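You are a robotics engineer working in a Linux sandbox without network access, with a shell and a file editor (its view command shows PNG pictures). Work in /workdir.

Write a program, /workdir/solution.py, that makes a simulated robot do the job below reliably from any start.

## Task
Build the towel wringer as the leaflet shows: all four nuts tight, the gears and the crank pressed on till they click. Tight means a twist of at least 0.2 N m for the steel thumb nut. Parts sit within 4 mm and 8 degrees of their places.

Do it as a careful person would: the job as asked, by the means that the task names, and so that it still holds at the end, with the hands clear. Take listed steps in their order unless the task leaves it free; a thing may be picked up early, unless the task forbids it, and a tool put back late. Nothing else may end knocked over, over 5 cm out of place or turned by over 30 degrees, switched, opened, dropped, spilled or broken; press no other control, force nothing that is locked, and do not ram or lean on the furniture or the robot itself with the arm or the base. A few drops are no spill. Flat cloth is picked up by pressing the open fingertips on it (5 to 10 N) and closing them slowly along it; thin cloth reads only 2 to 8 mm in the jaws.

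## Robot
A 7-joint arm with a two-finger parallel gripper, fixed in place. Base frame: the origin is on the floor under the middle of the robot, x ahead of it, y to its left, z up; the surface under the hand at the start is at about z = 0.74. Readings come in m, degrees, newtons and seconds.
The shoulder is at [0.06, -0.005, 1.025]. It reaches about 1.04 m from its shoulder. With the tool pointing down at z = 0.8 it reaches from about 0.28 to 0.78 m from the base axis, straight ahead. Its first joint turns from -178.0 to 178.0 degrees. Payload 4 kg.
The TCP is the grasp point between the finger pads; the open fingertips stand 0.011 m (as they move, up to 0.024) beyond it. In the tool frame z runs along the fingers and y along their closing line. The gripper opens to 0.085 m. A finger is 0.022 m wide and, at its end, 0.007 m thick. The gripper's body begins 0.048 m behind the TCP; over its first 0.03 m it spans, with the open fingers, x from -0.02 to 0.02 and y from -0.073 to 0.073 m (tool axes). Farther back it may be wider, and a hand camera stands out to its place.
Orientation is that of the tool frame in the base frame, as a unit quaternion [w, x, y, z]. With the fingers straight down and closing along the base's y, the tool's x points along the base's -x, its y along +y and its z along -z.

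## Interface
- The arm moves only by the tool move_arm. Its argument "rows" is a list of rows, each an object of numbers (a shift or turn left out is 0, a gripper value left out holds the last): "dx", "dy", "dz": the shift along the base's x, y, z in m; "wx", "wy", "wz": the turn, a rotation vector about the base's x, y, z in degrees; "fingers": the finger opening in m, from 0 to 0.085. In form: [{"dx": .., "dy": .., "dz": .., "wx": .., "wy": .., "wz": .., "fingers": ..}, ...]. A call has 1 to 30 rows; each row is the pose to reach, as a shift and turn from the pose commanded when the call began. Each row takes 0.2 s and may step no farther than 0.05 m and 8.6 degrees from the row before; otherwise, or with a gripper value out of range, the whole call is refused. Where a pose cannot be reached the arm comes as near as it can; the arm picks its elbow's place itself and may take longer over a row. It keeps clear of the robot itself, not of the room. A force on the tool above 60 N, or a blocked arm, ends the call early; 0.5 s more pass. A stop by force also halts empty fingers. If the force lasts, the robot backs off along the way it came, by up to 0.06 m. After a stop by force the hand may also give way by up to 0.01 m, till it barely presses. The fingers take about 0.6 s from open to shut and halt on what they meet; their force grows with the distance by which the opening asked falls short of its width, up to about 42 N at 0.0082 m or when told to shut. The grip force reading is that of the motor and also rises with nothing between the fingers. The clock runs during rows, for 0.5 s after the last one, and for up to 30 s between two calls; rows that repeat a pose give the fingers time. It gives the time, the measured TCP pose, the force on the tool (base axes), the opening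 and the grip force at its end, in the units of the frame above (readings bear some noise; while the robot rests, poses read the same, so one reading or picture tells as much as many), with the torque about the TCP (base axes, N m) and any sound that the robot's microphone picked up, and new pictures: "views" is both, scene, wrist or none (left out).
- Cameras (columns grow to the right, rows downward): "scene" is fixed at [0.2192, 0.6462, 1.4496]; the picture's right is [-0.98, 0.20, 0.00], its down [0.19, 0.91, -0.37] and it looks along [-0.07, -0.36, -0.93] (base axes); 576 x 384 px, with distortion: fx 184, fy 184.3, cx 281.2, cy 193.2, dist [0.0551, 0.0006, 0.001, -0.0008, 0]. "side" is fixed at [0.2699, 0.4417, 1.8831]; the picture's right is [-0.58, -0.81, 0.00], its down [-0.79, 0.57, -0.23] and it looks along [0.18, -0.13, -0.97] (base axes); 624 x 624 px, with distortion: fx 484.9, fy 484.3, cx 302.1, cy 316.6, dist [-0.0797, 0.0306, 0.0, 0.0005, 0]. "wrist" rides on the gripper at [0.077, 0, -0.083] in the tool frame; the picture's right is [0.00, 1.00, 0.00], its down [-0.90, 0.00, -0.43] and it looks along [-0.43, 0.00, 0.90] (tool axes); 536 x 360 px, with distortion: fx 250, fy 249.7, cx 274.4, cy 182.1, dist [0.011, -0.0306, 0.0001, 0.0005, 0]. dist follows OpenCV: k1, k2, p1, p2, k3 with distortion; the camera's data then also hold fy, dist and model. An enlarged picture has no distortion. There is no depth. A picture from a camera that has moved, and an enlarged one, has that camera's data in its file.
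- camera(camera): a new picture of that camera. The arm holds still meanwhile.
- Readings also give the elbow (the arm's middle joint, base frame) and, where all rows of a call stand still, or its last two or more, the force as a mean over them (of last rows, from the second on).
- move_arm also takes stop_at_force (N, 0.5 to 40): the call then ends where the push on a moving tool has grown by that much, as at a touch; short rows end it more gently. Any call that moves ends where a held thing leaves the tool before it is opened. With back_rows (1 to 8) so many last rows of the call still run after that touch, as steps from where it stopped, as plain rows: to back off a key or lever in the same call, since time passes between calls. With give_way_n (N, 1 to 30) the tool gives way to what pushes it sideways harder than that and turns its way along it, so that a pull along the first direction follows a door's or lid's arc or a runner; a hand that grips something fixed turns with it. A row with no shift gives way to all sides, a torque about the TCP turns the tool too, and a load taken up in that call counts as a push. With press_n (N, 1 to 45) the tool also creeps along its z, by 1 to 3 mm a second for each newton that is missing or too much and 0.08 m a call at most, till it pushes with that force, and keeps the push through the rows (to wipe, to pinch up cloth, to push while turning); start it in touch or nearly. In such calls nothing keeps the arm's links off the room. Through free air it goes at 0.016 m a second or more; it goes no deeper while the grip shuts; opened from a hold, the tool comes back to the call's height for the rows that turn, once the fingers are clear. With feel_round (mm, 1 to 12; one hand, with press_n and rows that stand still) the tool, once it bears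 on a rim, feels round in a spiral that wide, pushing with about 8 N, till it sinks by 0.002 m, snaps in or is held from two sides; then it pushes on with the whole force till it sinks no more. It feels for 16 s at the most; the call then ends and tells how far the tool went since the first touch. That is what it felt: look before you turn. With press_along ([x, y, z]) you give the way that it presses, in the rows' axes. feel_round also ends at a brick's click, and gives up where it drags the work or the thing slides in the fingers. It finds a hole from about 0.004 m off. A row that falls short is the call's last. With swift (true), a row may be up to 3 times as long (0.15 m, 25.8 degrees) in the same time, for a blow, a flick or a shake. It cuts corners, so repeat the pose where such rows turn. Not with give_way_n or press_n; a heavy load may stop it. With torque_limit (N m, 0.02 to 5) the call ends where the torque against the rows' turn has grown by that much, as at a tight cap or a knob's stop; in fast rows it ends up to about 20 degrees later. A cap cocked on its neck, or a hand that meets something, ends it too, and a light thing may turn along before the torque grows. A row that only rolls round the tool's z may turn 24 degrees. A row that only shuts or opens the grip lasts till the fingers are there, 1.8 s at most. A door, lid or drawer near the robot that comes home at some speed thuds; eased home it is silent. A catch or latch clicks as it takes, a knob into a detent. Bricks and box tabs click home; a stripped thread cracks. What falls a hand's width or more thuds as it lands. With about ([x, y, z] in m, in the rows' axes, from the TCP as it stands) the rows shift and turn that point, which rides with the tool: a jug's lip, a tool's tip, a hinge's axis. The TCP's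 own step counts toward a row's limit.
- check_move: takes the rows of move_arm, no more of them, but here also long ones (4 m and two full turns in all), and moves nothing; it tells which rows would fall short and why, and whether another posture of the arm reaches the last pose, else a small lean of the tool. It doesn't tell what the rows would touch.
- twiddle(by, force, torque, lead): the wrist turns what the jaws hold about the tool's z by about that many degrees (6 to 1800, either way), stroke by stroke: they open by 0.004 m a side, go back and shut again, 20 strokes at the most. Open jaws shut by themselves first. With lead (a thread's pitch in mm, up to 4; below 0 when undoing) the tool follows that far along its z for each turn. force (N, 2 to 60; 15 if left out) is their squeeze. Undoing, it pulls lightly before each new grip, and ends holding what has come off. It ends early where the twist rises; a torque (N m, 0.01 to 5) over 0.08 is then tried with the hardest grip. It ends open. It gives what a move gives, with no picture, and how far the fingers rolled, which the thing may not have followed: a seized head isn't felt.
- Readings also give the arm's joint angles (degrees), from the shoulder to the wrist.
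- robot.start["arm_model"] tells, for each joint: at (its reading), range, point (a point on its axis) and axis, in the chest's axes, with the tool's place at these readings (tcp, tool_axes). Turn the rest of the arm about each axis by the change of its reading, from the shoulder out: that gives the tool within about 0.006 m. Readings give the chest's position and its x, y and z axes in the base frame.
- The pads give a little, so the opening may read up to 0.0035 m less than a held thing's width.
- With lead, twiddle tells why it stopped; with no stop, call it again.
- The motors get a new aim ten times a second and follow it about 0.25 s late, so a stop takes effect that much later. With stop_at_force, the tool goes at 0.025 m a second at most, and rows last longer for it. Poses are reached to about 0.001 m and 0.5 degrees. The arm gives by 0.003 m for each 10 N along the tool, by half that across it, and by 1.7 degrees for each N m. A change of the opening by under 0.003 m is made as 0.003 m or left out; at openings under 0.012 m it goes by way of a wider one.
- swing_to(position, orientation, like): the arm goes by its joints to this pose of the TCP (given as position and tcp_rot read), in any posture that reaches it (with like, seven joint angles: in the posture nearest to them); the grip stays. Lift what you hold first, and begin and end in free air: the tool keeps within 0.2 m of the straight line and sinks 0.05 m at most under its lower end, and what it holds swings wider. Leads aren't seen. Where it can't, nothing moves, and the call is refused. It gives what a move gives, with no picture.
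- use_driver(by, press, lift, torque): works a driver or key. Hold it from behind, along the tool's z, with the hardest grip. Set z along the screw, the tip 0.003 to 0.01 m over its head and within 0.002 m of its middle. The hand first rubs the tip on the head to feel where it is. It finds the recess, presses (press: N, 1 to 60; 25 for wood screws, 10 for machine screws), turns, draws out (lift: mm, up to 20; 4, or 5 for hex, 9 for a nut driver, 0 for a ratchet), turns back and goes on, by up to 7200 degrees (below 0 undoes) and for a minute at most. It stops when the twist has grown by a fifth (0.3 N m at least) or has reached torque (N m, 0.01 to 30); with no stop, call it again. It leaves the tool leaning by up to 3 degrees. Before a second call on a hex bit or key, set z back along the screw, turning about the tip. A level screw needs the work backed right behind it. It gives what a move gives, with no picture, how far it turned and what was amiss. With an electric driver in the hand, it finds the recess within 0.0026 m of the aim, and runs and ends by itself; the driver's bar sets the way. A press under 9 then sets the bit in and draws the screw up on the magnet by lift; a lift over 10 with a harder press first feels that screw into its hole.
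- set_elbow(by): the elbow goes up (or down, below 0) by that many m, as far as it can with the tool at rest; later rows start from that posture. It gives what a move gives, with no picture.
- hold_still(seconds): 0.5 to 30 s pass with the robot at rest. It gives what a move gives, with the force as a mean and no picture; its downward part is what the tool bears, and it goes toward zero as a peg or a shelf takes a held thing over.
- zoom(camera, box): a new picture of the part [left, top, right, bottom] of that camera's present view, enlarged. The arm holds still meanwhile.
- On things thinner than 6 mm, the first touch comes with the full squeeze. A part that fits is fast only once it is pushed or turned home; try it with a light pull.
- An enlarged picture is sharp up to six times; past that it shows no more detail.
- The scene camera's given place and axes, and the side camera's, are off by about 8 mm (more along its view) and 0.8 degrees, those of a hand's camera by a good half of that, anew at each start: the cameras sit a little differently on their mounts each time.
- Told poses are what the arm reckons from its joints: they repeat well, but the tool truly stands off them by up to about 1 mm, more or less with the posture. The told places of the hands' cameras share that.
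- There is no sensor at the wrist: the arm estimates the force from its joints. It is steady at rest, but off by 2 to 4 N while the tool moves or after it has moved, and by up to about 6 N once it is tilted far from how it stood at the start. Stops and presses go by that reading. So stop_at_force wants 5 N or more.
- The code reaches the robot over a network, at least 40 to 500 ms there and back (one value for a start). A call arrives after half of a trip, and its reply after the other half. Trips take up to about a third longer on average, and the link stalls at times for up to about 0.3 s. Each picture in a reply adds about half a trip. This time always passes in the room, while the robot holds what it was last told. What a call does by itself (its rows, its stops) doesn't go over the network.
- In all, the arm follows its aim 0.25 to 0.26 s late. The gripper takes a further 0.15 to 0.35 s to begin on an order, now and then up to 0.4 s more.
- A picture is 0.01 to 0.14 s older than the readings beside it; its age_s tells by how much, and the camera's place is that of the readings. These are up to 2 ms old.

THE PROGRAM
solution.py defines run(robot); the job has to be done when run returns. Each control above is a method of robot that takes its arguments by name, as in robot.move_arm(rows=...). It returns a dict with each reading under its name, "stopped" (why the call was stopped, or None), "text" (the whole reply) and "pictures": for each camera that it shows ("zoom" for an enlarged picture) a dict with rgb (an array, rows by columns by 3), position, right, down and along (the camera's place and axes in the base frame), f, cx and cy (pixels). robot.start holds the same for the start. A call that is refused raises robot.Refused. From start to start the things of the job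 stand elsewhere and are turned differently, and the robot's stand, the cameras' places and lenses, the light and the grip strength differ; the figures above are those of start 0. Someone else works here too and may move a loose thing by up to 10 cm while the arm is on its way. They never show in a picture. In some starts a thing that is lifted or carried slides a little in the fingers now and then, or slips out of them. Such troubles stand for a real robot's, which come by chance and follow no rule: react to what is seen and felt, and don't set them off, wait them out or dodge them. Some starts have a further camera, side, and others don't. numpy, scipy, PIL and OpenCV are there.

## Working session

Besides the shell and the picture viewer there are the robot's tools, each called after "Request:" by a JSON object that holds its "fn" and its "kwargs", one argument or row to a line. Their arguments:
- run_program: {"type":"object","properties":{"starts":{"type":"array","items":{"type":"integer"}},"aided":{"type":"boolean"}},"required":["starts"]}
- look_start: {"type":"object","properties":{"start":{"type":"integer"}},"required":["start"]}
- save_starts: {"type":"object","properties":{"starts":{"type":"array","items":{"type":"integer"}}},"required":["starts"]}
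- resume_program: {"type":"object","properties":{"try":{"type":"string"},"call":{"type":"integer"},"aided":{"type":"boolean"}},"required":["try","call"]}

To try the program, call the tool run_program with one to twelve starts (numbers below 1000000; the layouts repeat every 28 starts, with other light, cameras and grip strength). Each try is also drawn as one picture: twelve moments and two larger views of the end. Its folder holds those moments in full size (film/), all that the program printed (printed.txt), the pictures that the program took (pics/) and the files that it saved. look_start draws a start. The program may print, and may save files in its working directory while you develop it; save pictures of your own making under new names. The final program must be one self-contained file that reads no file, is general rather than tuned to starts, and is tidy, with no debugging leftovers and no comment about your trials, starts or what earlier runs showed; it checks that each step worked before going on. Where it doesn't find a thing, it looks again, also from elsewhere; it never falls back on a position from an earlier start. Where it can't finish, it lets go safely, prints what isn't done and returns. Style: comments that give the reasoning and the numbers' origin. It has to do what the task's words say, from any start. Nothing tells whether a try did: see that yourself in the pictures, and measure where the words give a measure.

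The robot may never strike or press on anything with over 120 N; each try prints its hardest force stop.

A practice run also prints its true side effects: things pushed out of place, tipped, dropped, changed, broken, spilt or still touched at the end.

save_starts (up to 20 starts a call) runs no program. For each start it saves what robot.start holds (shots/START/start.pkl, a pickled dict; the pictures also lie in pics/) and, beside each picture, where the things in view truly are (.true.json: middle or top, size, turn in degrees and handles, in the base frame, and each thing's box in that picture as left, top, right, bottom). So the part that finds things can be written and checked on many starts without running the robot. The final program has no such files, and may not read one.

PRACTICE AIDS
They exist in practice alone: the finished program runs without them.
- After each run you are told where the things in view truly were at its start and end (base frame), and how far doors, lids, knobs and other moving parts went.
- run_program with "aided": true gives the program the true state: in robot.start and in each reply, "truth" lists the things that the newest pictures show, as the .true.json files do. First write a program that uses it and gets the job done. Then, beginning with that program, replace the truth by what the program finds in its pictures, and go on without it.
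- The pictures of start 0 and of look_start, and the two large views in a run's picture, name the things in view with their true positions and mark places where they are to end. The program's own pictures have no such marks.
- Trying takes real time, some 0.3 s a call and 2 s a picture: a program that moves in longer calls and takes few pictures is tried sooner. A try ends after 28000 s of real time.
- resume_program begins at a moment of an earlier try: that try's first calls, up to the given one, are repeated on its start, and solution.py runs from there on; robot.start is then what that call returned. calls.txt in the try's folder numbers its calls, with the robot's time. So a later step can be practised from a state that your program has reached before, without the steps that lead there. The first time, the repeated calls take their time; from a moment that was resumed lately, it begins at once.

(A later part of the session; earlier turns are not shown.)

```bash
cd /workdir; cat src/i_build.py
```

```text
# ---------------------------------------------------------------------------------------------
# Keeping track of the frame, and bringing things within reach.
# ---------------------------------------------------------------------------------------------

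class Arranger(Handler):
    """Moves what the hand can't work at where it stands."""

    def measure_frame(self, views, near):
        """Refine the frame's pose, above all near a point; tells whether it seems to be there."""
        frame = self.scene.frame
        self.past(views, frame)

        def fitted(way):
            pose, support = fit(views, FRAME.shape, frame.pose @ shift(*way),
                                (1.2, 1.2, 0.4, 0.001, 0.001, 0.15), (3, 2, 1.2, 0.7), shift(*near))
            return shift(z=frame.pose[2, 3]) @ levelled(pose), support - 0.08 * any(way)

        pose, support = fitted(0 * X)
        if support < PLAIN - 0.05:
            pose, support = max(map(fitted, 3 * np.array([0 * X, X, -X, Y, -Y])), key=second)
        shown = sum(len(match.points) for match in matches_of(views, FRAME.shape, pose, 1))
        log("frame", *[x for d in [shift(*-near) @ pose @ inv(frame.pose) @ shift(*near)] for x in (d[:2, 3], rotvec_of(d)[2:])], "%.2f" % support, shown)
        # The arm's own error is about 1 mm; more than that is believed of a clear view only.
        moved = norm(apply(pose @ inv(frame.pose), near) - near)
        if support > PLAIN - (0.11 if moved < 1 else 0.03):
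            self.scene.move(frame, pose)
        return shown < 30 or support > FRAME.sure

    def find_frame_again(self):
        """Find the frame near where it was, with the same end at its +x."""
        scene, frame, before = self.scene, self.scene.frame, self.scene.frame.pose
        bearing, radius = from_shoulder(frame.centre)
        places = [(bearing + aside, radius) for aside in (14, -14)]
        views = [view for _, view in self.look_from(places)]

        def fitted(guess, doubt=ON_TABLE, reaches=(6, 4, 2, 1.5)):
            scene.move(frame, guess)
            return fit(self.past(views, frame, self.held), FRAME.shape, guess, doubt, reaches)

        guesses = [pose for view in views for _, pose in scan(view, FRAME, shift(z=scene.table))]
        best = max((fitted(max(likes(FRAME, guess), key=lambda like: like[:, 0] @ before[:, 0]))
                    for guess in [before] + guesses), key=second)
        # Its many parallel edges can hold a fit a few mm beside the truth, so a poor fit is tried
        # again from round about.
        nudges = np.diag([8, 8, 0, 0, 0, 4])[[0, 1, 5]]
        for nudge in 2 * [*nudges, *-nudges]:
            if best[1] < PLAIN:
                best = max(best, fitted(best[0] @ motion(nudge)), key=second)
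        pose, support = best
        log("frame again", (pose - before)[:3, 3], rotvec_of(pose @ inv(before)), support)
        scene.move(frame, pose if support > FRAME.sure else before)
        if support <= FRAME.sure:
            raise Trouble("the frame is not to be seen")
        views = [view for place in places[::-1] if self.look_from([place])
                 for view in self.upright_views(pose)]
        pose, support = fitted(pose, (2, 2, 0.4, 0.001, 0.001, 1), (4, 3, 2, 1.2, 0.8))
        log("frame fine", (pose - frame.pose)[:3, 3], rotvec_of(pose @ inv(frame.pose)), support)
        scene.move(frame, shift(z=before[2, 3]) @ levelled(pose))

    def slide_frame(self, way):
        """Grip the frame, slide it through the given poses and look where it has come to stand."""
        arm, frame = self.arm, self.scene.frame
        steps = [pose @ inv(way[0]) for pose in way]
        grip = inv(frame.pose) @ way[0] @ frame_grip(way)
        self.open_to(WIDE_OPEN)
        self.travel(frame.pose @ grip @ shift(z=-60))
        for _ in range(2):
            if not self.measure_frame([self.picture()], arm.pose[:3, 3]):
                return self.find_frame_again()
            self.ease(frame.pose @ grip @ shift(z=-15))
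        if self.feel(-15 * Z, 2) > 1.5:
            raise Trouble("the fingers met something on their way to the frame")
        arm.grip(0)
        if abs(arm.opening - FRAME_GRASP.width) < 3:
            tools = [step @ arm.aim for step in steps]
            # At 10 mm and 3 degrees a second, the heavy frame stays in the grip.
            arm.follow([pose for start, end in zip(tools, tools[1:])
                        for pose in between(start, end, 2, 0.6)])
            self.scene.move(frame, shift(z=frame.pose[2, 3]) @ levelled(arm.pose @ inv(grip)))
        arm.grip(WIDE_OPEN)
        self.ease(arm.aim @ shift(z=-70))
        self.find_frame_again()

    def set_frame_handy(self):
        """Settle which end gets the gears; where neither can be worked at, slide the frame."""
        scene, frame = self.scene, self.scene.frame
        for _ in range(10):
            for spare, pose in itertools.product((40, 20, 0), likes(FRAME, frame.pose)):
                if handy(scene, pose, spare):
                    return scene.move(frame, pose)      # what is in by now is alike end for end
            way, blocking = plan_slide(scene)
            log("slide", (way[-1] - way[0])[:3, 3], rotvec_of(way[-1] @ inv(way[0])), [t.kind.name for t in blocking])
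            if blocking:
                self.clear_away(blocking[0], [(BUILT, pose) for pose in way[::2]])
            else:
                self.slide_frame(way)
        raise Trouble("the frame could not be brought within reach")

    def clear_away(self, thing, taken):
        """Put a thing somewhere else than where the bodies taken are going to be."""
        crowded = copy.copy(self.scene)
        crowded.fixtures = crowded.fixtures + taken
        for pose in stopovers(crowded, thing, thing.kind.laid[::-1]):
            plan = plan_move(self.scene, thing, thing.pose, pose)
            if plan:
                self.take(plan)
                return self.put_down(plan.place)
        raise Trouble(f"a {thing.kind.name} is in the frame's way")

    def draw_near(self, boards):
        """Hook a board by its far edge and draw it to the near end of its rack; tells if it did."""
        arm, scene = self.arm, self.scene
        board = min(boards, key=lambda board: from_shoulder(board.centre)[1])
        away = board.centre - SHOULDER
        board.pose = max(likes(BOARD, board.pose), key=lambda like: like[:3, 1] @ away)
        pull = max([-apply(inv(board.pose), pose[:3, 3])[1]
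                    for shape, pose in scene.fixtures if shape is FIXTURES[BOARD]], default=0)
        if pull <= 15:
            return False
        self.open_to(WIDE_OPEN)
        for lean, along in itertools.product(range(25, 56, 5), (0, 25, -25)):
            # The fingertips' lower edges go 6 mm below its top, their sides 5 mm beyond its edge.
            hook = (shift(along, 27 + 6 * np.tan(np.radians(lean)), 2) @ turn(lean * X)
                    @ from_axes(Y, X, -Z, 0 * Z) @ shift(11, 0, -fingertip(WIDE_OPEN)))
            way = board.pose @ [shift(z=40) @ hook, hook, shift(y=-pull - 5) @ hook]
            joints = best_posture(way[0])
            if follows(joints, way) and joints[3] > 20 and self.passable(way[:2], 1):
                break
        else:
            return False
        log("draw", lean, along, pull)
        self.travel(way[0])
        board.pose = self.close_up(board)[0]
        self.ease(board.pose @ shift(z=15) @ hook)
        if self.feel(-15 * Z, 2) < 2.5:
            self.feel(-(pull + 5) * board.pose[:3, 1], 4, BUMP)
            board.pose = board.pose @ shift(y=5 + (inv(board.pose) @ arm.pose - hook)[1, 3])
        self.ease(shift(*10 * board.pose[:3, 1] + 40 * Z) @ arm.aim)
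        self.check_place(board)
        return True


# ---------------------------------------------------------------------------------------------
# Building the wringer.
# ---------------------------------------------------------------------------------------------

PITCH = 1.0     # mm; the studs are M6
TIGHT = 0.3     # N m: the 0.2 that is asked for, and the 0.1 by which the torque reading wavers
STROKE = 264    # degrees of one turning stroke, well inside the last joint's range


class Fitter(Arranger):
    """Builds the parts in, checking each by eye, by feel and by ear."""

    def __init__(self, robot):
        super().__init__(robot)
        self.filled = {}        # the part that has been put into each seat

    def fetch(self, seat):
        """Get a part for a seat into the fingers, by way of the table if need be: its Station."""
        scene, kind = self.scene, seat.kind
        goal = scene.frame.pose @ seat.pose
        for _ in range(4):
            if not scene.loose(kind):
                self.survey([kind], fallen=True)
            loose = scene.loose(kind)
            if not loose:
                raise Trouble("it is nowhere to be seen")
            plans = [plan_move(scene, thing, thing.pose, goal, seat) for thing in loose]
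            plan = min(filter(None, plans), key=first, default=None)
            # A board that the jaws reach only aslant is better drawn nearer, where there is room.
            square = plan and abs(plan.grasp.pose[2, 1]) < 0.1
            if kind is BOARD and not square and self.draw_near(loose):
                continue
            if plan:
                self.take(plan)
                return plan.place
            plan = next(filter(None, (plan_stopover(scene, thing, seat) for thing in loose)), None)
            if not plan:
                self.find_again(loose[0])       # it may lie otherwise than was thought
                break
            log("stopover", plan.place.pose[:3, 3])
            self.take(plan)
            self.put_down(plan.place)
        raise Trouble("the hand can't get a fitting grip on it")

    def offset(self, seat, pose):
        """How far out of its seat a part at this pose is, and how far beside its way in."""
        way = (inv(self.scene.frame.pose) @ pose - seat.pose)[:3, 3]
        return way @ seat.out, norm(np.cross(way, seat.out))

    def height(self, seat):
        """How far out of its seat the held part is."""
        return self.offset(seat, self.arm.pose @ self.hold)[0]

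    def line_up(self, seat, place):
        """Bring the held part before its seat, judging both in the same pictures: its Station."""
        frame = self.scene.frame
        home = inv(frame.pose) @ place.pose

        def tool_at(before):
            return frame.pose @ shift(*(seat.entry + before) * seat.out) @ home @ inv(self.hold)

        # A nut hides its stud, so it is held beside it for the looks.
        aside = shift(-24 * (seat.kind is NUT))
        looks, sought = [12, 5], False
        while looks:
            if self.has_slid():
                place = self.place_for(frame.pose @ seat.pose, seat)
                if not place:
                    raise Trouble("it has slid too far in the fingers")
                home = inv(frame.pose) @ place.pose
            change = inv(self.arm.aim) @ tool_at(12)
            if norm(change[:3, 3]) > 30 or norm(rotvec_of(change)) > 10:
                self.travel(tool_at(30))
            self.ease(tool_at(looks.pop(0)) @ aside)
            near = apply(frame.pose @ home, seat.kind.shape.centre)
            if not self.measure_frame(self.measure_hold(), near) and not sought:
                self.find_frame_again()
                looks, sought = [12, 5], True
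        self.ease(tool_at(3))
        return place

    def slide_in(self, seat, end):
        """Push the held part along its way till it is end mm from home; tells if it got there."""
        arm, out = self.arm, self.scene.frame.pose[:3, :3] @ seat.out
        for _ in range(3):
            # Slowly where it may catch, faster in between, and slowly again at the end.
            for mark, step in ((seat.entry - 6, 1), (end + 5, 3), (end, 1)):
                height = self.height(seat)
                if end <= mark < height - 0.5 and self.feel((mark - height) * out, step) > 2.5:
                    break
            height = self.height(seat)
            log("slid to %.1f of %.1f" % (height, end))
            if height < end + 3.5:
                return True
            early = height - seat.entry
            if early > 1.2:
                # It stands out of the fingers farther than was thought, which also misled the eye.
                self.hold = self.gripped = shift(*-early * out @ arm.pose[:3, :3]) @ self.gripped
                return False
            arm.follow([arm.aim] * 3, press_n=8, feel_round=3, press_along=(-out).tolist())
            log("FELT to %.1f" % self.height(seat))
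            if self.height(seat) > height - 1.5:
                break
        return False

    def press_on(self, out):
        """Press harder and harder till it clicks; by 25 N, the part would slide in the fingers."""
        for force in (10, 14, 18, 22):
            self.arm.follow([self.arm.aim] * 10, press_n=force, press_along=(-out).tolist())
            if "snap" in self.arm.heard or "click" in self.arm.heard:
                return True
        return False

    def insert(self, seat, place):
        """Put the held part into its seat and let go of it."""
        arm, thing, frame = self.arm, self.held, self.scene.frame
        for _ in range(3):
            try:
                place = self.line_up(seat, place)
            except Trouble:
                if self.holding() or self.offset(seat, arm.pose @ self.hold)[1] > 4:
                    raise
                break       # it slipped out right before its seat, and may have fallen in
            out, arm.heard = frame.pose[:3, :3] @ seat.out, ""
            # A part that is not dropped is aimed a little past its place, to be felt bearing.
            there = self.slide_in(seat, place.drop or seat.thread - 1.5)
            height = self.height(seat)
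            if seat.kind in (GEAR, CRANK):
                there = height < 8 and self.press_on(out)
            elif height < seat.entry - 40:
                there = True        # so deep in its guides, it settles best once it is let go
            if there:
                break
            self.check_grip()
            self.feel((seat.entry + 12 - height) * out, 3, 20)
            if seat.kind is GEAR and height < 2:
                self.put_down()
                thing.pose = thing.pose @ OVERTURNED
                raise Trouble("it goes home without a click, as if the wrong way round")
        else:
            raise Trouble("it does not go in")
        self.let_go(place.play)
        thing.built_in = min(likes(seat.kind, seat.pose),
                             key=lambda like: norm(rotvec_of(inv(frame.pose @ like) @ thing.pose)))
        thing.pose, self.filled[seat] = frame.pose @ thing.built_in, thing
        if not seat.thread:
            self.ease(shift(*45 * out) @ arm.aim)

    def unseat(self, seat, pose=None):
        """Count a seat's part as loose again: at a pose, or wherever it is found."""
        thing = self.filled.pop(seat)
        thing.built_in = None
        if pose is None:
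            self.find_again(thing)
        else:
            thing.pose = pose
        raise Trouble("it is not in its place")

    def screw_down(self, seat, nut):
        """Run a nut down its stud in long strokes, then try it with the torque."""
        arm, frame = self.arm, self.scene.frame
        upright = turn(from_shoulder(nut.centre)[0] * Z) @ FINGERS_DOWN
        opening, left = GRASPS[NUT][0].width + 9, seat.thread

        def tool_at(roll):
            # The fingertips end 3.5 mm above the nut's foot, which keeps them off the bridge.
            foot = apply(frame.pose @ seat.pose, left * Z)[2]
            return shift(*nut.pose[:2, 3], foot + 3.5 + fingertip(24)) @ upright @ turn(roll * Z)

        def roll(by, opening, **options):
            angles = *np.linspace(0, by, int(abs(by) / 22.1) + 2), by       # a row may roll by 24
            return arm.follow([arm.aim @ turn(angle * Z) for angle in angles], opening, **options)

        def roll_to(angle):
            self.freely(roll(angle - rotvec_of(inv(upright) @ arm.aim)[2], opening))

        def go_to(angle):
            roll_to(angle)
            self.ease(tool_at(angle))

        def measure():
            # Two looks from opposite sides give its axis and its height.
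            nut.pose, views = frame.pose @ seat.pose @ shift(z=left), []
            for angle in (90, -90):
                roll_to(angle)
                views.append(self.picture(nut.centre, 25))
            nut.pose, support = fit(self.past(views, nut), NUT.shape, nut.pose,
                                    (1.5, 1.5, 3, 0.1, 0.1, 0.1), (4, 3, 2, 1.2, 0.8))
            log("nut at", (inv(frame.pose @ seat.pose) @ nut.pose)[:3, 3], support)
            height, beside = self.offset(seat, nut.pose)
            if support < 0.75 * NUT.sure or beside > 3:
                self.unseat(seat)
            return height

        if norm((tool_at(0) - arm.aim)[:3, 3]) > 15:
            self.open_to(opening)
            self.travel(tool_at(0))
        left = measure()
        for _ in range(4):
            for _ in range(int(max(left + 0.3, 0) / PITCH * 360 / STROKE) + 1):
                left = max(0, left - PITCH * STROKE / 360)
                go_to(-STROKE / 2)
                if roll(STROKE, 0, torque_limit=1.5 * TIGHT) and left < 1.5:
                    break
            go_to(-90)
            tight = arm.call("twiddle", by=360, torque=TIGHT, lead=PITCH)
            go_to(90)
            left = measure()
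            if tight and left < 1.5:
                return self.ease(shift(z=30) @ arm.aim)
        raise Trouble("it does not get tight")

    def vantages(self, thing):
        """Tool poses to look at a part in the frame from; first the near ones that show much."""
        arm, lens = self.arm, self.past([self.lens], thing)[0]

        def merit(pose, joints):
            lens.pose, lens.hand = pose @ CAMERA, hand_bodies(pose, arm.opening)[:1]
            seen = lens.sees(lens.trace(thing.kind.rough, thing.pose)[0])
            return min(seen.mean(), 0.6) - np.abs(joints - arm.joints).max() / 600

        options = [(merit(arm.aim, arm.joints) + 0.1, arm.aim)]
        distance = 235 + thing.kind.shape.radius / 2
        for side, slope, roll in itertools.product(range(0, 360, 30), (40, 60, 80), (0, 60, -60)):
            way = (self.scene.frame.pose @ turn(side * Z) @ turn(-slope * Y))[:3, 0]
            pose = looking(thing.centre + distance * way, thing.centre, roll)
            if posture(pose) is not None:
                options.append((merit(pose, posture(pose)), pose))
        return map(second, sorted(options, key=first, reverse=True))

    def inspect(self, seat, thing):
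        """Make sure that a part sits in its place, from up to three sides where it shows well."""
        frame, kind, home, views = self.scene.frame, thing.kind, thing.pose, []
        for stand in self.vantages(thing):
            sight = thing.centre - apply(stand, CAMERA[:3, 3])
            if any(angle_between(sight, thing.centre - view.eye) < 25 for view in views):
                continue
            if stand is not self.arm.aim:
                if not self.passable([stand], 20):
                    continue
                self.travel(stand)
            pose, support, new = self.close_up(thing, (), (1, 1, 2, 1, 1, 1), (3, 2, 1.2, 0.8, 0.8))
            # The task allows 4 mm and 8 degrees.
            if (support > kind.sure and norm((pose - home)[:3, 3]) < 3.8
                    and norm(rotvec_of(pose @ inv(home))) < 6):
                return
            views += new
            if len(views) == 3:
                break
        # It may have stuck somewhere on its way in; a long part may also hang by one end.
        out, crosswise = frame.pose[:3, :3] @ seat.out, frame.pose[:3, 1]
        guesses = [shift(*up * out) @ turn(side * np.degrees(up / 90) * crosswise, thing.centre)
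                   @ home for up in range(0, seat.entry + 4, 3)
                   for side in (0, *SIDES * (kind.shape.radius > 100 and 0 < up < 20))]
        pose, support = max((fit(views, kind.shape, guess, (2, 2, 3, 4, 4, 4), (4, 3, 2, 1.2))
                             for guess in guesses), key=second)
        log("NOT SEATED", (pose - home)[:3, 3], rotvec_of(pose @ inv(home)), support)
        self.unseat(seat, pose if support > kind.sure else None)

    def build_in(self, seat):
        if seat not in self.filled:
            self.insert(seat, self.fetch(seat))
        (self.screw_down if seat.thread else self.inspect)(seat, self.filled[seat])

    def recover(self):
        """After a trouble: have the fingers empty, and know where the part is that they held."""
        thing = self.held
        if thing:
            self.arm.grip(0)
            if self.holding():
                return self.put_down()
            self.let_go(8)
            self.find_again(thing)

    def persist(self, step, *arguments):
        """Do a step, starting it afresh after a trouble."""
        for left in range(5, -1, -1):
            try:
                self.recover()
                return step(*arguments)
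            except Trouble as trouble:
                log("TROUBLE", trouble)
                if not left:
                    raise

    def look_round(self):
        if not self.scene.frame:
            self.find_frame()
        self.survey()
        self.scene.fence()
        log("missing", [kind.name for kind in self.missing()])

    def stand_clear(self):
        self.travel(self.overview(from_shoulder(self.arm.pose[:3, 3])[0], 450))


def run(robot):
    fitter = Fitter(robot)
    steps = [(f"fitting the {seat.kind.name}", fitter.build_in, seat) for seat in SEATS]
    # The pan goes in before the frame is slid, since it lies where the frame may have to go.
    steps[:1] = [("finding the kit", fitter.look_round), steps[0],
                 ("setting the frame within reach", fitter.set_frame_handy)]
    try:
        while steps:
            fitter.persist(*steps[0][1:])
            steps.pop(0)
        print("The wringer is built.")
    except Trouble as trouble:
        print(f"Gave up on {steps[0][0]}: {trouble}.")
        print("Not done: " + ", ".join(step[0] for step in steps) + ".")
    try:
        fitter.persist(fitter.stand_clear)
    except Trouble as trouble:
        print(f"The hand could not be brought clear: {trouble}.")
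```

```bash
cd /workdir; cat src/g_look.py
```

```text
# ---------------------------------------------------------------------------------------------
# Getting about and finding things.
# ---------------------------------------------------------------------------------------------

BUMP = 15                               # N; well over the drift of the force reading
BERTH = 18                              # mm that a fast move keeps from all things
FAINT = 0.22                            # edge support under which a thing is surely not there
PLAIN = 0.55                            # edge support that leaves no doubt


def calibrate(pose, sights, pad_sights):
    """The camera's mount, the frame's pose and the joints' offsets, from views round the frame.

    sights are (view of the frame, joint angles); they fix the mount's shift to about 1 mm. That
    shift counts against the fingers, so pad_sights, (view of their pads, told tool pose), then get
    the greater weight.
    """
    # The mount is said to be off by about 5 mm (more along the view) and 0.5 degrees, and the
    # tool by up to 1 mm, which is 0.1 degrees at a joint.
    doubt = np.array([6, 6, 12, 0.6, 0.6, 0.6, 20, 20, 0.3, 0.01, 0.01, 5] + 7 * [0.1])

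    def unpack(unknowns):
        mount, offsets = motion(unknowns[:6]), unknowns[12:]
        for view, joints in sights:
            view.pose = pose_error(joints, offsets) @ view.told @ mount
        for view, _ in pad_sights:
            view.pose = view.told @ mount
        return mount, pose @ motion(unknowns[6:12]), offsets

    def refine(unknowns, reaches, pads):
        for reach in reaches:
            frame, matches, rates = unpack(unknowns)[1], [], []
            for view, joints in sights:
                for match in matches_of([view], FRAME.shape, frame, reach):
                    matches.append(match)
                    rates.append(np.column_stack(
                        [-match.rates(view.pose), match.rates(pose @ shift(*unknowns[6:9]))]
                        + [-match.rates(at)[:, 3:] @ axis
                           for at, axis in zip(chain(joints), JOINT_AXES)]))
            for view, tool in pads:
                for match in 4 * matches_of([view], PAD_FACES, tool, reach / 2):
                    matches.append(match)
                    rates.append(np.pad(-match.rates(view.pose), ((0, 0), (0, 13))))
            unknowns = unknowns + settle(matches, rates, doubt, unknowns)
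        return sum(match.support().mean() for match in matches), unknowns

    _, rough = refine(np.zeros(19), (16, 12, 8, 6, 4, 3, 2, 1.5), [])
    # The pads have several edges close together, so they are fitted from several sides.
    return unpack(max((refine(rough + np.pad(nudge, (0, 16)), (3, 2, 1.5, 1, 1, 1), pad_sights)
                       for nudge in 1.5 * np.array([0 * X, X, -X, Y, -Y])), key=first)[1])


def places_near(point, asides):
    """(bearing, radius) of overviews that show a point from so many degrees aside."""
    bearing, radius = from_shoulder(point)
    return [(bearing + aside, np.clip(radius - 40, 400, 720)) for aside in asides]


class Scout:
    """Moves the hand through free air, and keeps the scene up to date with the hand's camera."""

    def __init__(self, robot):
        self.robot, self.arm, self.scene = robot, Arm(robot), Scene()
        self.held, self.hold = None, None       # the thing in the fingers, and its pose there
        self.mount = np.eye(4)
        picture = robot.camera(camera="wrist")["pictures"]["wrist"]
        self.white = table_colour([picture["rgb"]])
        self.lens = View(picture, self.white)
        self.camera = inv(self.arm.pose) @ self.lens.told

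    def load(self, pose):
        return [(self.held.kind.shape, pose @ self.hold)] if self.held else []

    def clearance(self, pose, enough):
        """How far the hand and its load keep from all else at a pose, up to enough."""
        return self.scene.room(hand_bodies(pose, self.arm.opening) + self.load(pose), self.held,
                               enough=enough)

    def passable(self, poses, margin):
        return all(self.clearance(pose, margin) >= margin for pose in poses)

    def sweeps_free(self, *postures, margin=BERTH):
        return all(self.passable(map(tool_pose, sweep(*leg)), margin)
                   for leg in zip(postures, postures[1:]))

    def open_to(self, opening):
        if not self.held and abs(opening - self.arm.opening) > 1.5:
            self.arm.grip(opening)

    def above(self, pose, joints, height, aside, spare, margin=BERTH):
        """A posture like joints at a height, with a free straight way to a pose; None if none.

        The way keeps spare mm from all things, or else about as much as the pose itself does.
        """
        tightest = self.clearance(pose, spare) - 1
        for option in raised(pose, height, np.sign(joints[5]) or 1, aside):
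            way = between(pose, tool_pose(option), 6)
            # The wrist's two rolls may trade against each other, but neither can go round.
            if (np.abs(option - joints).max() < 120 and self.passable(way[-1:], margin)
                    and self.passable(way, tightest)):
                return option
        return None

    def detour(self, starts, ends):
        """Postures from one of starts to one of ends: free ways grow from both till two meet."""
        dice = np.random.default_rng(0)
        trees = [[[joints] for joints in roots] for roots in (starts, ends)]
        for count in range(900 if starts and ends else 0):
            # Short ways with few stops get their chance first.
            spread = min(0.3 + count / 200, 1.2) * np.array([10, 15, 0, 20, 30, 25, 40])
            short = [[way for way in tree if len(way) <= 1 + count / 250] for tree in trees]
            ways = [some[dice.integers(len(some))] for some in short]
            via = dice.dirichlet((2, 2)) @ [way[-1] for way in ways] + dice.normal(0, spread)
            if allowed(via) and via[3] > STRAIGHTEST_ELBOW:
                free = [self.sweeps_free(via, way[-1]) for way in ways]
                if all(free):
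                    return [*ways[0], via, *ways[1][::-1]]
                for tree, way in itertools.compress(zip(trees, ways), free):
                    tree.append(way + [via])
        raise Trouble("there is no free way")

    def route(self, goal, joints):
        """Postures, from above the tool to above a pose, between which the arm can swing freely."""
        arm = self.arm
        for aside, spare in ((25, 6), (150, 10), (25, 2), (150, 2)):
            ups, overs = [], []
            for height in self.scene.table + np.arange(70, 440, 30):
                for options, end in ((ups, (arm.aim, arm.joints)), (overs, (goal, joints))):
                    option = self.above(*end, height, aside, spare)
                    options += [] if option is None else [option]
                if ups and overs and self.sweeps_free(ups[-1], overs[-1]):
                    return ups[-1], overs[-1]
        if overs and not ups:
            # The arm is in a posture of its own choosing, and has to swing out of that.
            for _ in range(8):
                if self.clearance(arm.aim, 70) < 70:
                    self.ease(shift(z=30) @ arm.aim)
            ups = [arm.joints]
        return self.detour(ups, overs)

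    def travel(self, goal):
        """Go up, over and down to a pose, no higher than the things on the way ask for."""
        arm, joints = self.arm, best_posture(goal)
        if joints is None:
            raise Trouble("a pose is out of reach")
        if np.abs(joints - arm.joints).max() < 30:
            if self.passable(between(arm.aim, goal, 12), 60):
                return self.freely(arm.move(goal))
            if self.passable(between(arm.aim, goal, 12), 3):
                return self.ease(goal)
        up, *onward = self.route(goal, joints)
        log("route", len(onward), tool_pose(up)[2, 3] - self.scene.table)
        if norm((tool_pose(up) - arm.aim)[:3, 3]) > 2:
            self.freely(arm.move(tool_pose(up), 20))
        # Where the elbow has wandered it is set right first, for which the hand may have to rise.
        for _ in range(4):
            if any(self.sweeps_free(arm.joints, end, margin=BERTH - 6) for end in (onward[0], up)):
                break
            arm.move(shift(z=30) @ arm.aim, 15)
        if not self.sweeps_free(arm.joints, onward[0], margin=BERTH - 6):
            onward.insert(0, up)
        for joints in onward:
            self.freely(arm.swing(joints))
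        if norm((goal - arm.aim)[:3, 3]) > 2:
            self.ease(goal)

    def ease(self, goal):
        """Go straight to a pose near things, slowly enough to stop at an unforeseen touch."""
        start = self.arm.aim
        stopped = self.arm.move(goal, 15, stop_at_force=BUMP)
        # The stop goes by the growth of the force, so a push could build up over short moves.
        if stopped or norm(self.arm.reply["wrist_force"]) > BUMP + 3:
            self.arm.move(between(self.arm.aim, start, 15)[0], 5)
            self.freely(stopped or "the hand bears on something")
        self.arm.trim()

    @staticmethod
    def freely(stopped):
        if stopped:
            raise Trouble(f"a move through free air ended early ({stopped})")

    def pixel_of(self, point):
        self.lens.pose = self.arm.pose @ self.camera @ self.mount
        self.lens.hand = hand_bodies(self.arm.pose, self.arm.opening)[:1]
        return self.lens.project(point)

    def picture(self, target=None, radius=0):
        """A new view; with a target, enlarged to radius mm round it (six times at most)."""
        if target is None:
            picture = self.robot.camera(camera="wrist")["pictures"]["wrist"]
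        else:
            middle, size = self.pixel_of(target), self.lens.size
            half = np.minimum(max(30, radius * self.lens.scale(target)) * size / size[1], size / 2)
            middle = np.clip(middle, half, size - half)
            box = np.r_[middle - half, middle + half].tolist()
            picture = self.robot.zoom(camera="wrist", box=box)["pictures"]["zoom"]
        view = View(picture, self.white, self.mount, self.arm.error)
        view.hand = hand_bodies(self.arm.pose, self.arm.opening)[:1]
        return view

    def past(self, views, *left_out):
        """The views, knowing that all things but those left out may hide something."""
        for view in views:
            view.blockers = self.scene.bodies(*left_out)
        return views

    def overview(self, bearing, radius):
        """A look at the table from 440 mm above it, where the hand clears all that stands there."""
        table = self.scene.table
        eye = around_shoulder(np.clip(bearing, -88, 88), 410 + 0.29 * radius, table + 440)
        return looking(eye, around_shoulder(bearing, radius, table))

    def spot_frame(self):
        """The frame's rough pose. The more of the table has been seen, the less proof it takes."""
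        guesses, pictures, rest = [], [], shift(z=self.scene.table)
        for bearing, enough in ((25, 0.55), (60, 0.3), (-10, 0.2), (-45, 0.12), (-75, 0.12)):
            self.freely(self.arm.swing(posture(self.overview(bearing, 520))))
            view = self.picture()
            pictures.append(view.rgb)
            view.white = self.white = table_colour(pictures)
            guesses += [(score * likeness([view], FRAME, pose), pose)
                        for score, pose in scan(view, FRAME, rest)]
            score, pose = max(guesses, key=first, default=(0, None))
            log("frame", score)
            if score > enough:
                return pose
        raise Trouble("the frame is not to be seen")

    def upright_views(self, pose):
        """Enlarged views of both uprights of a frame at a pose."""
        return [self.picture(apply(pose, (s * UPRIGHT_X, 0, 120)), 95) for s in SIDES]

    def find_frame(self):
        """Find the frame, and calibrate the camera, the joints and the table's height on it."""
        arm, scene = self.arm, self.scene
        arm.grip(WIDE_OPEN)
        pose = self.spot_frame()
        middle = apply(pose, 110 * Z)
        bearing, radius = from_shoulder(middle)
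        sights, pad_sights = [], []
        # Looks from both sides give depth; rolled ones tell the mount's errors from the frame's.
        for aside, nearer, roll in ((24, 90, 0), (0, 80, 75), (0, 30, 0), (-24, 90, 0),
                                    (0, 80, -75)):
            eyes = [around_shoulder(bearing + share * aside, max(420, radius - nearer) + out,
                                    scene.table + 420)
                    for share in (1, 0.7, 0.4) for out in (0, 30, 60, 90)]
            postures = (posture(looking(eye, middle, share * roll))
                        for share in (1, 0.6) for eye in eyes)
            joints = next((joints for joints in postures if joints is not None), None)
            if joints is not None:
                self.freely(arm.swing(joints))
                pads = self.picture(apply(arm.pose, -8 * Z), 40)
                pads.hand = []
                pad_sights.append((pads, inv(arm.error) @ arm.pose))
                sights += [(view, arm.joints) for view in self.upright_views(pose)]
        self.mount, pose, arm.offsets = calibrate(pose, sights, pad_sights)
        arm.aim, views = arm.pose, list(map(first, sights))
        pose, support = fit(views, FRAME.shape, pose, (1, 1, 0.1, 0.02, 0.02, 1), (1,))
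        log("mount", self.mount[:3, 3], rotvec_of(self.mount), pose[:3, 3], heading(pose[:, 0]), support, len(views), self.arm.offsets)
        if support < FRAME.sure:
            raise Trouble("the frame does not look as expected")
        scene.table, scene.frame = pose[2, 3], Thing(FRAME, pose)
        scene.things.append(scene.frame)

    def close_up(self, thing, views=(), doubt=ON_TABLE, reaches=(5, 3, 2, 1.2, 0.8, 0.8)):
        """Fit a thing in a new enlarged view and the given ones: its pose, score and all views."""
        kind = thing.kind
        views = self.past([*views, self.picture(thing.centre, kind.shape.radius + 6)], thing)
        # A wide search can take a chamfer's one edge for its other, so it has to do clearly better.
        narrow, wide = (fit(views, kind.shape, thing.pose, np.maximum(doubt, kind.wobble), some)
                        for some in (reaches[-3:], reaches))
        pose, support = wide if wide[1] > narrow[1] + 0.04 else narrow
        log("close_up", kind.name, pose[:3, 3], (pose - thing.pose)[:3, 3], rotvec_of(pose @ inv(thing.pose)), "%.2f %.2f" % (support, likeness(views, kind, pose)))
        return pose, support, views

    def lie_of(self, thing, views, support):
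        """The best of all the ways in which a fallen thing may lie there: its support and pose."""
        scene, kind, reaches = self.scene, thing.kind, (6, 4, 3, 2, 1.2, 0.8)
        options, askew = [(support - 0.05, thing.pose)], []
        level = turn(heading(thing.pose[:, 0]) * Z)
        for rest, yaw in itertools.product(kind.rests, range(0, 360, 30)):
            flat = shift(z=scene.table) @ turn(yaw * Z) @ level @ rest
            way = thing.centre - apply(flat, kind.shape.centre)
            if way[2] < 15:
                options.append(fit(views, kind.shape, shift(*way[:2]) @ flat,
                                   np.maximum(ON_TABLE, kind.wobble), reaches)[::-1])
            askew.append(shift(*way) @ flat)
        # With one edge up on something, its middle is nearer the camera on the same line of sight.
        sight = np.mean([view.eye for view in views], axis=0) - thing.centre
        for axis, angle in itertools.product(level[:3, :2].T, (6, -6, 16, -16, 28, -28, 42, -42)):
            tilted = turn(angle * axis, thing.centre) @ thing.pose
            rise = kind.foot(thing.pose) - kind.foot(tilted)
            askew += [shift(*sight * rise / sight[2]) @ tilted] * int(rise < 25)
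        for pose, support in (fit(views, kind.shape, guess, ASKEW, reaches) for guess in askew):
            # Askew it must lean on something, and fit better than so loose a fit does anyway.
            body = [(kind.shape, pose)]
            if (gap(body, scene.obstacles()) < 3
                    and min(gap(body, scene.bodies()), kind.foot(pose) - scene.table) > -2):
                options.append((support - 0.06, pose))
        log("lie", np.array(sorted(map(first, options))[::-1][:8]), options[0][0], max(options, key=first)[1][2])
        return max(options, key=first)

    def confirm(self, thing, stands, doubt, fallen):
        """Refine and score a guess in an enlarged view from the best stand; from two if it fell."""
        def shown(view):
            return view.sees(apply(thing.pose, thing.kind.shape.corners), 10).mean()

        def merit(stand):
            return (shown(stand[1]) - norm(stand[1].eye - thing.centre) / 1500
                    + 0.03 * (norm((stand[0] - self.arm.pose)[:3, 3]) < 5))

        views, chosen = [], sorted(stands, key=merit, reverse=True)[:1 + fallen]
        for stand, _ in chosen:
            if norm((stand - self.arm.pose)[:3, 3]) > 5:
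                self.travel(stand)
            thing.pose, support, views = self.close_up(thing, views, doubt)
            if support < FAINT:
                return 0
        whole = sum(shown(view) > 0.8 for _, view in chosen)
        if fallen and support > thing.kind.sure - 0.1 and whole < 2:
            # In one view alone, or at a picture's rim, the edges of other things can pass for it.
            for place in places_near(thing.centre, (14, -14)):
                if self.look_from([place]):
                    thing.pose, support, views = self.close_up(thing, views, doubt)
        if fallen:
            support, thing.pose = self.lie_of(thing, views, support)
        if thing.kind is GEAR:
            self.tell_sides(thing, views)
        if thing.kind in SHAFT_ENDS and not self.tell_ends(thing):
            return 0
        return support * min(1, likeness(views, thing.kind, thing.pose) / 0.3)

    def tell_ends(self, roller):
        """Set a roller's pose the right way round; tells whether its ends clearly differ."""
        end, ways = SHAFT_ENDS[roller.kind], [roller.pose, roller.pose @ turn(180 * X)]
        supports = [fit([self.picture(apply(way, end.centre), 30)], end, way, [0.3] * 6, (1,))[1]
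                    for way in ways]
        log("ends", np.array(supports))
        roller.pose = ways[int(np.argmax(supports))]
        return np.ptp(supports) > 0.1

    def tell_sides(self, gear, views):
        """Set a gear's pose the right way round."""
        shown, hidden = sorted((gear.pose, gear.pose @ OVERTURNED),
                               key=lambda way: (views[-1].eye - gear.centre) @ way[:3, 2])
        # The chamfer's edge has a support of 0.3 and more, the plain side less than 0.1.
        support = fit(self.past(views, gear), CHAMFER, shown, [0.01] * 6, (1,))[1]
        log("chamfer", support)
        gear.pose = shown if support > 0.19 else hidden

    def guesses(self, kind, stands, fallen):
        """(hint, pose, doubt) of where a kind may lie: on the table, then on top of things."""
        scene, views = self.scene, [view for _, view in stands]
        rests = [shift(z=scene.table) @ rest for rest in kind.laid + kind.rests * fallen]
        for hint, pose in candidates(self.past(views), kind, rests):
            yield hint, pose, ON_TABLE
        if fallen:
            rests = [shift(z=scene.table + ledge) @ rest for ledge in LEDGES for rest in kind.rests]
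            # Nothing stays on the largest bodies, which are the leaflet and the robot's column.
            props = [body for body in scene.obstacles() if body[0].radius < 200]
            for hint, pose in candidates(self.past(views), kind, rests, props):
                yield hint, pose, ASKEW

    def search(self, kinds, stands, fallen=False):
        """Add to the scene those missing things of the kinds that the stands' views show."""
        scene = self.scene
        for kind in self.missing(kinds):
            tried, certain = [], kind.sure + 0.1
            for hint, pose, doubt in self.guesses(kind, stands, fallen):
                thing = Thing(kind, pose)
                near = [score for score, other in tried if norm(thing.centre - other.centre) < 15]
                if hint > 0.15 and len(near) < 2 and sum(near) < certain and scene.admits(thing):
                    log("candidate", kind.name, "%.2f" % hint, thing.centre)
                    score = hint if kind is LEAFLET else self.confirm(thing, stands, doubt, fallen)
                    tried.append((score, thing))
                if len(scene.of(kind)) + sum(score > certain for score, _ in tried) >= kind.count:
                    break
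            for score, thing in sorted(tried, key=first, reverse=True):
                if score > kind.sure and len(scene.of(kind)) < kind.count and scene.admits(thing):
                    scene.things.append(thing)
                    if kind in FIXTURES and not fallen:
                        scene.fixtures.append((FIXTURES[kind], thing.pose))

    def look_from(self, places):
        """The stands (tool pose, view) of overviews at those (bearing, radius) that are free."""
        stands = []
        for pose in itertools.starmap(self.overview, places):
            if posture(pose) is not None and self.passable([pose], BERTH):
                self.travel(pose)
                self.open_to(WIDE_OPEN)
                view = self.picture()
                view.hand += self.load(self.arm.pose)
                stands.append((self.arm.pose, view))
        return stands

    def missing(self, kinds=KINDS):
        return [kind for kind in kinds if len(self.scene.of(kind)) < kind.count]

    def survey(self, kinds=KINDS, fallen=False):
        """Look over the whole table for what is missing, then again from farther out."""
        bearing, _ = from_shoulder(self.scene.frame.centre)
        rounds = ([(aside, 420) for aside in (-66, -44, -22, 0, 22, 44)]
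                  + [(aside, 700) for aside in (32, 10, -12, -36)],
                  [(aside, 620) for aside in (-55, -25, 0, 20)]
                  + [(aside, 350) for aside in (33, 11, -11, -33, -55)])
        for places in rounds:
            if self.missing(kinds):
                stands = self.look_from([(bearing + aside, out) for aside, out in places])
                self.search(kinds, stands, fallen)
```

```bash
cd /workdir; cat src/d_arm.py; cat ed.py ev.sh lg.sh; ls runs | tail -15
```

```text
# ---------------------------------------------------------------------------------------------
# The arm and the hand.
# ---------------------------------------------------------------------------------------------

# The lengths follow from robot.start["arm_model"]; the limits are its ranges less a reserve.
SHOULDER = np.array([60.0, 0.0, 1025.0])
UPPER_ARM, OFFSET, FOREARM, WRIST_TO_TCP = 420.8, 11.8, 314.3, 309.5
LINKS = (0 * Z, UPPER_ARM * Z - OFFSET * Y, OFFSET * Y, FOREARM * Z, 0 * Z, WRIST_TO_TCP * Z, 0 * Z)
JOINT_AXES = (Z, Y, -Z, Y, -Z, Y, -Z)
JOINT_LIMITS = np.array([93, 120, 170, 140, 167, 112, 167])     # the first: short of the mast
STRAIGHTEST_ELBOW = 12
STEEPEST_UPPER_ARM = 6      # upright, the first and third joints wander against each other

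# The hand camera's nominal pose in the tool frame, for choosing where to look from.
CAMERA = from_axes(Y, (-0.903, 0, -0.429), (-0.429, 0, 0.903), (77, 0, -83))
FINGERS_DOWN = turn(180 * X)
WIDE_OPEN = 85


class Trouble(Exception):
    """A step did not work out; the message tells what was seen or felt."""


def fingertip(opening):
    """How far the fingertips stand beyond the TCP: they swing on links 57 mm long."""
    return 24 - 57.15 * (0.9945 - np.sqrt(1 - ((opening / 2 - 6) / 57.15) ** 2))


@lru_cache(maxsize=None)
def finger_shape(opening):
    tip, half = fingertip(opening), opening / 2
    return Shape([*mirrored((-11, 11), (half, half + 7.5), (tip - 38, tip)),
                  *mirrored((-8, 8), (half + 7, half + 15), (tip - 38, tip - 6)),
                  *mirrored((-14, 14), (half + 1, half + 32), (tip - 64, tip - 36)),
                  *mirrored((-20, 20), (0.6 * half, 62 + 0.13 * opening), (-110, tip - 59)),
                  slab(20, 40, -110, -68)], step=5)


# The gripping faces of the open fingers, as the camera shows them.
PAD_FACES = Shape(mirrored((-11, 11), (42.85, 42.9), (-26.5, 10.9)), step=1)

# The gripper's base, the wrist, and the camera housings on it.
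WRIST_SHAPE = Shape([*lathe((-90, 39), (-135, 39), (-135, 48), (-360, 48)),
                     Box((38, 100), (-13, 13), (-130, -80)), Box((38, 80), (-47, 47), (-176, -137)),
                     Box((-58, -37), (-20, 20), (-136, -80))], step=10)


def chain(joints):
    """The pose before each joint, and last the tool's."""
    poses = [shift(*SHOULDER)]
    for angle, axis, link in zip(joints, JOINT_AXES, LINKS):
        poses.append(poses[-1] @ turn(angle * axis) @ shift(*link))
    return poses[:-1] + [poses[-1] @ turn(180 * Z)]


def tool_pose(joints):
    return chain(joints)[-1]


def pose_error(joints, offsets):
    """What takes a told pose to the true one, if the joints stand offsets past their readings."""
    return tool_pose(joints + offsets) @ inv(tool_pose(joints))


def allowed(joints):
    # Bent the other way, the wrist is kept near straight: getting farther takes a wide sweep.
    return (np.all(np.abs(joints) <= JOINT_LIMITS) and joints[1] > STEEPEST_UPPER_ARM
            and joints[5] > -45)


def posture(pose, bend=1):
    """Joint angles for a tool pose, elbow up and wrist bent to the side bend; None if none."""
    wrist = pose[:3, 3] - WRIST_TO_TCP * pose[:3, 2] - SHOULDER
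    cos = (wrist @ wrist - UPPER_ARM ** 2 - FOREARM ** 2) / (2 * UPPER_ARM * FOREARM)
    if abs(cos) > np.cos(np.radians(STRAIGHTEST_ELBOW)):
        return None
    bearing, elbow = heading(wrist), np.degrees(np.arccos(cos))
    shoulder = (heading((wrist[2], norm(wrist[:2])))
                - heading((UPPER_ARM + FOREARM * cos, FOREARM * np.sqrt(1 - cos ** 2))))
    rest = (turn(bearing * Z) @ turn((shoulder + elbow) * Y))[:3, :3].T @ pose[:3, :3]
    joints = np.array([bearing, shoulder, 0, elbow, -heading(bend * rest[:, 2]),
                       bend * angle_between(rest[:, 2], Z), heading(bend * rest[2])])
    return joints if allowed(joints) else None


def strain(joints):
    """How awkward a posture is: near a limit, with a stretched elbow or a straight wrist."""
    return (np.sum((joints / JOINT_LIMITS) ** 8) + max(0, 1.6 - joints[3] / 25)
            + max(0, 3 - abs(joints[5]) / 8) + 3 * (joints[5] < 0))


def best_posture(pose):
    """The posture with the wrist bent the usual way, else the other one, else None."""
    usual = posture(pose)
    return posture(pose, -1) if usual is None else usual


def follows(joints, poses):
    """Whether the arm gets from a posture (or None) through near poses with no joint leaping."""
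    for pose in poses if joints is not None else ():
        before, joints = joints, posture(pose, np.sign(joints[5]) or 1)
        if joints is None or np.abs(joints - before).max() > 50:
            return False
    return joints is not None


def between(start, end, step, turn_step=8.0):
    """Poses evenly spaced on the straight way after start, up to end."""
    move, rotvec = end[:3, 3] - start[:3, 3], rotvec_of(end @ inv(start))
    count = max(1, int(np.ceil(max(norm(move) / step, norm(rotvec) / turn_step))))
    return [shift(*move * k / count) @ turn(rotvec * k / count, start[:3, 3]) @ start
            for k in range(1, count + 1)]


def sweep(start, end):
    """Postures 2.5 degrees apart on the line in the joints from start to end."""
    return np.linspace(start, end, 2 + int(np.abs(end - start).max() / 2.5))


class Arm:
    """The robot's calls, in mm and poses.

    Rows count from the pose last commanded, which is not told, and round which the arm scatters
    by 0.3 mm. It is kept in aim: taken from the reading where the robot has set it itself, and
    then bettered by the mean of further readings.
    """

    def __init__(self, robot):
        self.robot, self.reply = robot, robot.start
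        self.offsets = np.zeros(7)      # by how much the joints truly stand beyond their readings
        self.aim, self.readings = self.pose, 1
        self.heard = ""

    @property
    def error(self):
        return pose_error(self.joints, self.offsets)

    @property
    def pose(self):
        pose = shift(*1000 * np.array(self.reply["position"]))
        pose[:3, :3] = Rotation.from_quat(np.roll(self.reply["tcp_rot"], -1)).as_matrix()
        return self.error @ pose

    @property
    def joints(self):
        return np.array(self.reply["joint angles"])

    @property
    def opening(self):
        return 1000 * self.reply["width"]

    def call(self, name, **arguments):
        """Make a call that moves the arm; gives why it was stopped, or None."""
        try:
            self.reply = getattr(self.robot, name)(**arguments)
        except self.robot.Refused as refusal:
            raise Trouble(f"{name} was refused: {refusal}") from None
        self.aim, self.readings = self.pose, 1
        self.heard += str(self.reply.get("heard", ""))
        return self.reply["stopped"]

    def trim(self):
        """Count the last reading toward aim; the tool must stand free."""
        self.readings = min(self.readings + 1, 4)
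        miss = np.r_[(self.pose - self.aim)[:3, 3], rotvec_of(self.pose @ inv(self.aim))]
        miss /= self.readings
        self.aim = shift(*miss[:3]) @ turn(miss[3:], self.aim[:3, 3]) @ self.aim

    def follow(self, poses, opening=None, **options):
        for done in range(0, len(poses), 30):
            start, *part = inv(self.error) @ [self.aim, *poses[done:done + 30]]     # as told
            rows, readings = [], self.readings
            for pose in part:
                values = np.r_[(pose - start)[:3, 3] / 1000, rotvec_of(pose @ inv(start))]
                rows.append(dict(zip(("dx", "dy", "dz", "wx", "wy", "wz"), values.tolist())))
                if opening is not None:
                    rows[-1]["fingers"] = float(min(opening, WIDE_OPEN)) / 1000
            if self.call("move_arm", rows=rows, **options):
                break
            if set(options) <= {"stop_at_force", "torque_limit"}:
                self.aim, self.readings = self.error @ part[-1], readings
        return self.reply["stopped"]

    def move(self, pose, step=30, turn_step=8.0, **options):
        """Go straight to a pose, step mm a row; the last row is doubled to let the arm settle."""
        return self.follow(between(self.aim, pose, step, turn_step) + [pose], **options)

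    def grip(self, opening):
        self.follow([self.aim], opening)

    def swing(self, joints):
        """Go to a posture on a line in the joints."""
        poses = [tool_pose(step) for step in sweep(self.joints, joints)]
        # swing_to keeps to that line only where the tool neither strays nor dips much on it.
        stray = np.array([pose[:3, 3] for pose in poses])
        stray -= np.linspace(stray[0], stray[-1], len(stray))
        if norm(stray, axis=1).max() > 150 or stray[:, 2].min() < -35:
            return self.swing((self.joints + joints) / 2) or self.swing(joints)
        quaternion = np.roll(Rotation.from_matrix(poses[-1][:3, :3]).as_quat(), 1)
        try:
            return self.call("swing_to", position=(poses[-1][:3, 3] / 1000).tolist(),
                             orientation=quaternion.tolist(), like=joints.tolist())
        except Trouble:
            # Rows take the tool the same way, but leave the elbow's place to the arm.
            return self.follow([pose for start, end in zip([self.aim] + poses[1:], poses[1:])
                                for pose in between(start, end, 30)] + poses[-1:])
def sub(f,*pairs):
    p='/workdir/src/'+f if not f.startswith('/') else f
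    import glob
    p=glob.glob(p+'*')[0];s=open(p).read()
    for a,b in zip(pairs[::2],pairs[1::2]):
        if isinstance(a,tuple):
            i=s.index(a[0]);j=s.index(a[1],i) if a[1] else len(s);s=s[:i]+b+s[j:]
        else:
            assert s.count(a)==1,(s.count(a),a);s=s.replace(a,b)
    open(p,'w').write(s)
# usage: ev.sh run : events per start
for d in /workdir/runs/$(printf %03d $1)_start*; do echo "#### $(basename $d) $(grep -c SLID $d/log.txt) slid"; awk '/^== checkpoint/{last=$3} /^take /{n=$2" "$3} /TROUBLE|NOT SEATED|SLID|FELT|ALL DONE|Error|^slide|frame again|crack|thud|left the tool|missing \[.+\]|REFUSED/{l=$0; gsub(/ +/," ",l); if(l~/left the tool/) l=$1" "$2" LEFT THE TOOL"; if(l~/REFUSED/) l=$1" "$2" REFUSED"; if($0~/thud/) l=l" THUD"; if($0~/crack/) l=$1" CRACK"; print "  "NR" >"last" ("n") "substr(l,1,120)}' $d/log.txt; done
# usage: lg.sh run [start] : compact log
d=$(ls -d /workdir/runs/$(printf %03d $1)_start${2:-*} | head -1)
sed -E "s/ q \[[^]]*\]//; s/move_arm/mv/; s/'stop_at_force'/saf/; s/\{'rows': /{/; s/\{'like': [^}]*\}//; s/.mean force.: \[[^]]*\]//; s/; the commanded pose is now the measured one.*//; s/the force on the tool changed.*/touch/; s/ +/ /g" $d/log.txt | cut -c1-${W:-200}
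042_start98
042_start99
043_start87
044_start112
044_start113
044_start114
044_start115
044_start116
044_start117
044_start118
044_start119
044_start120
044_start121
044_start122
044_start131
```

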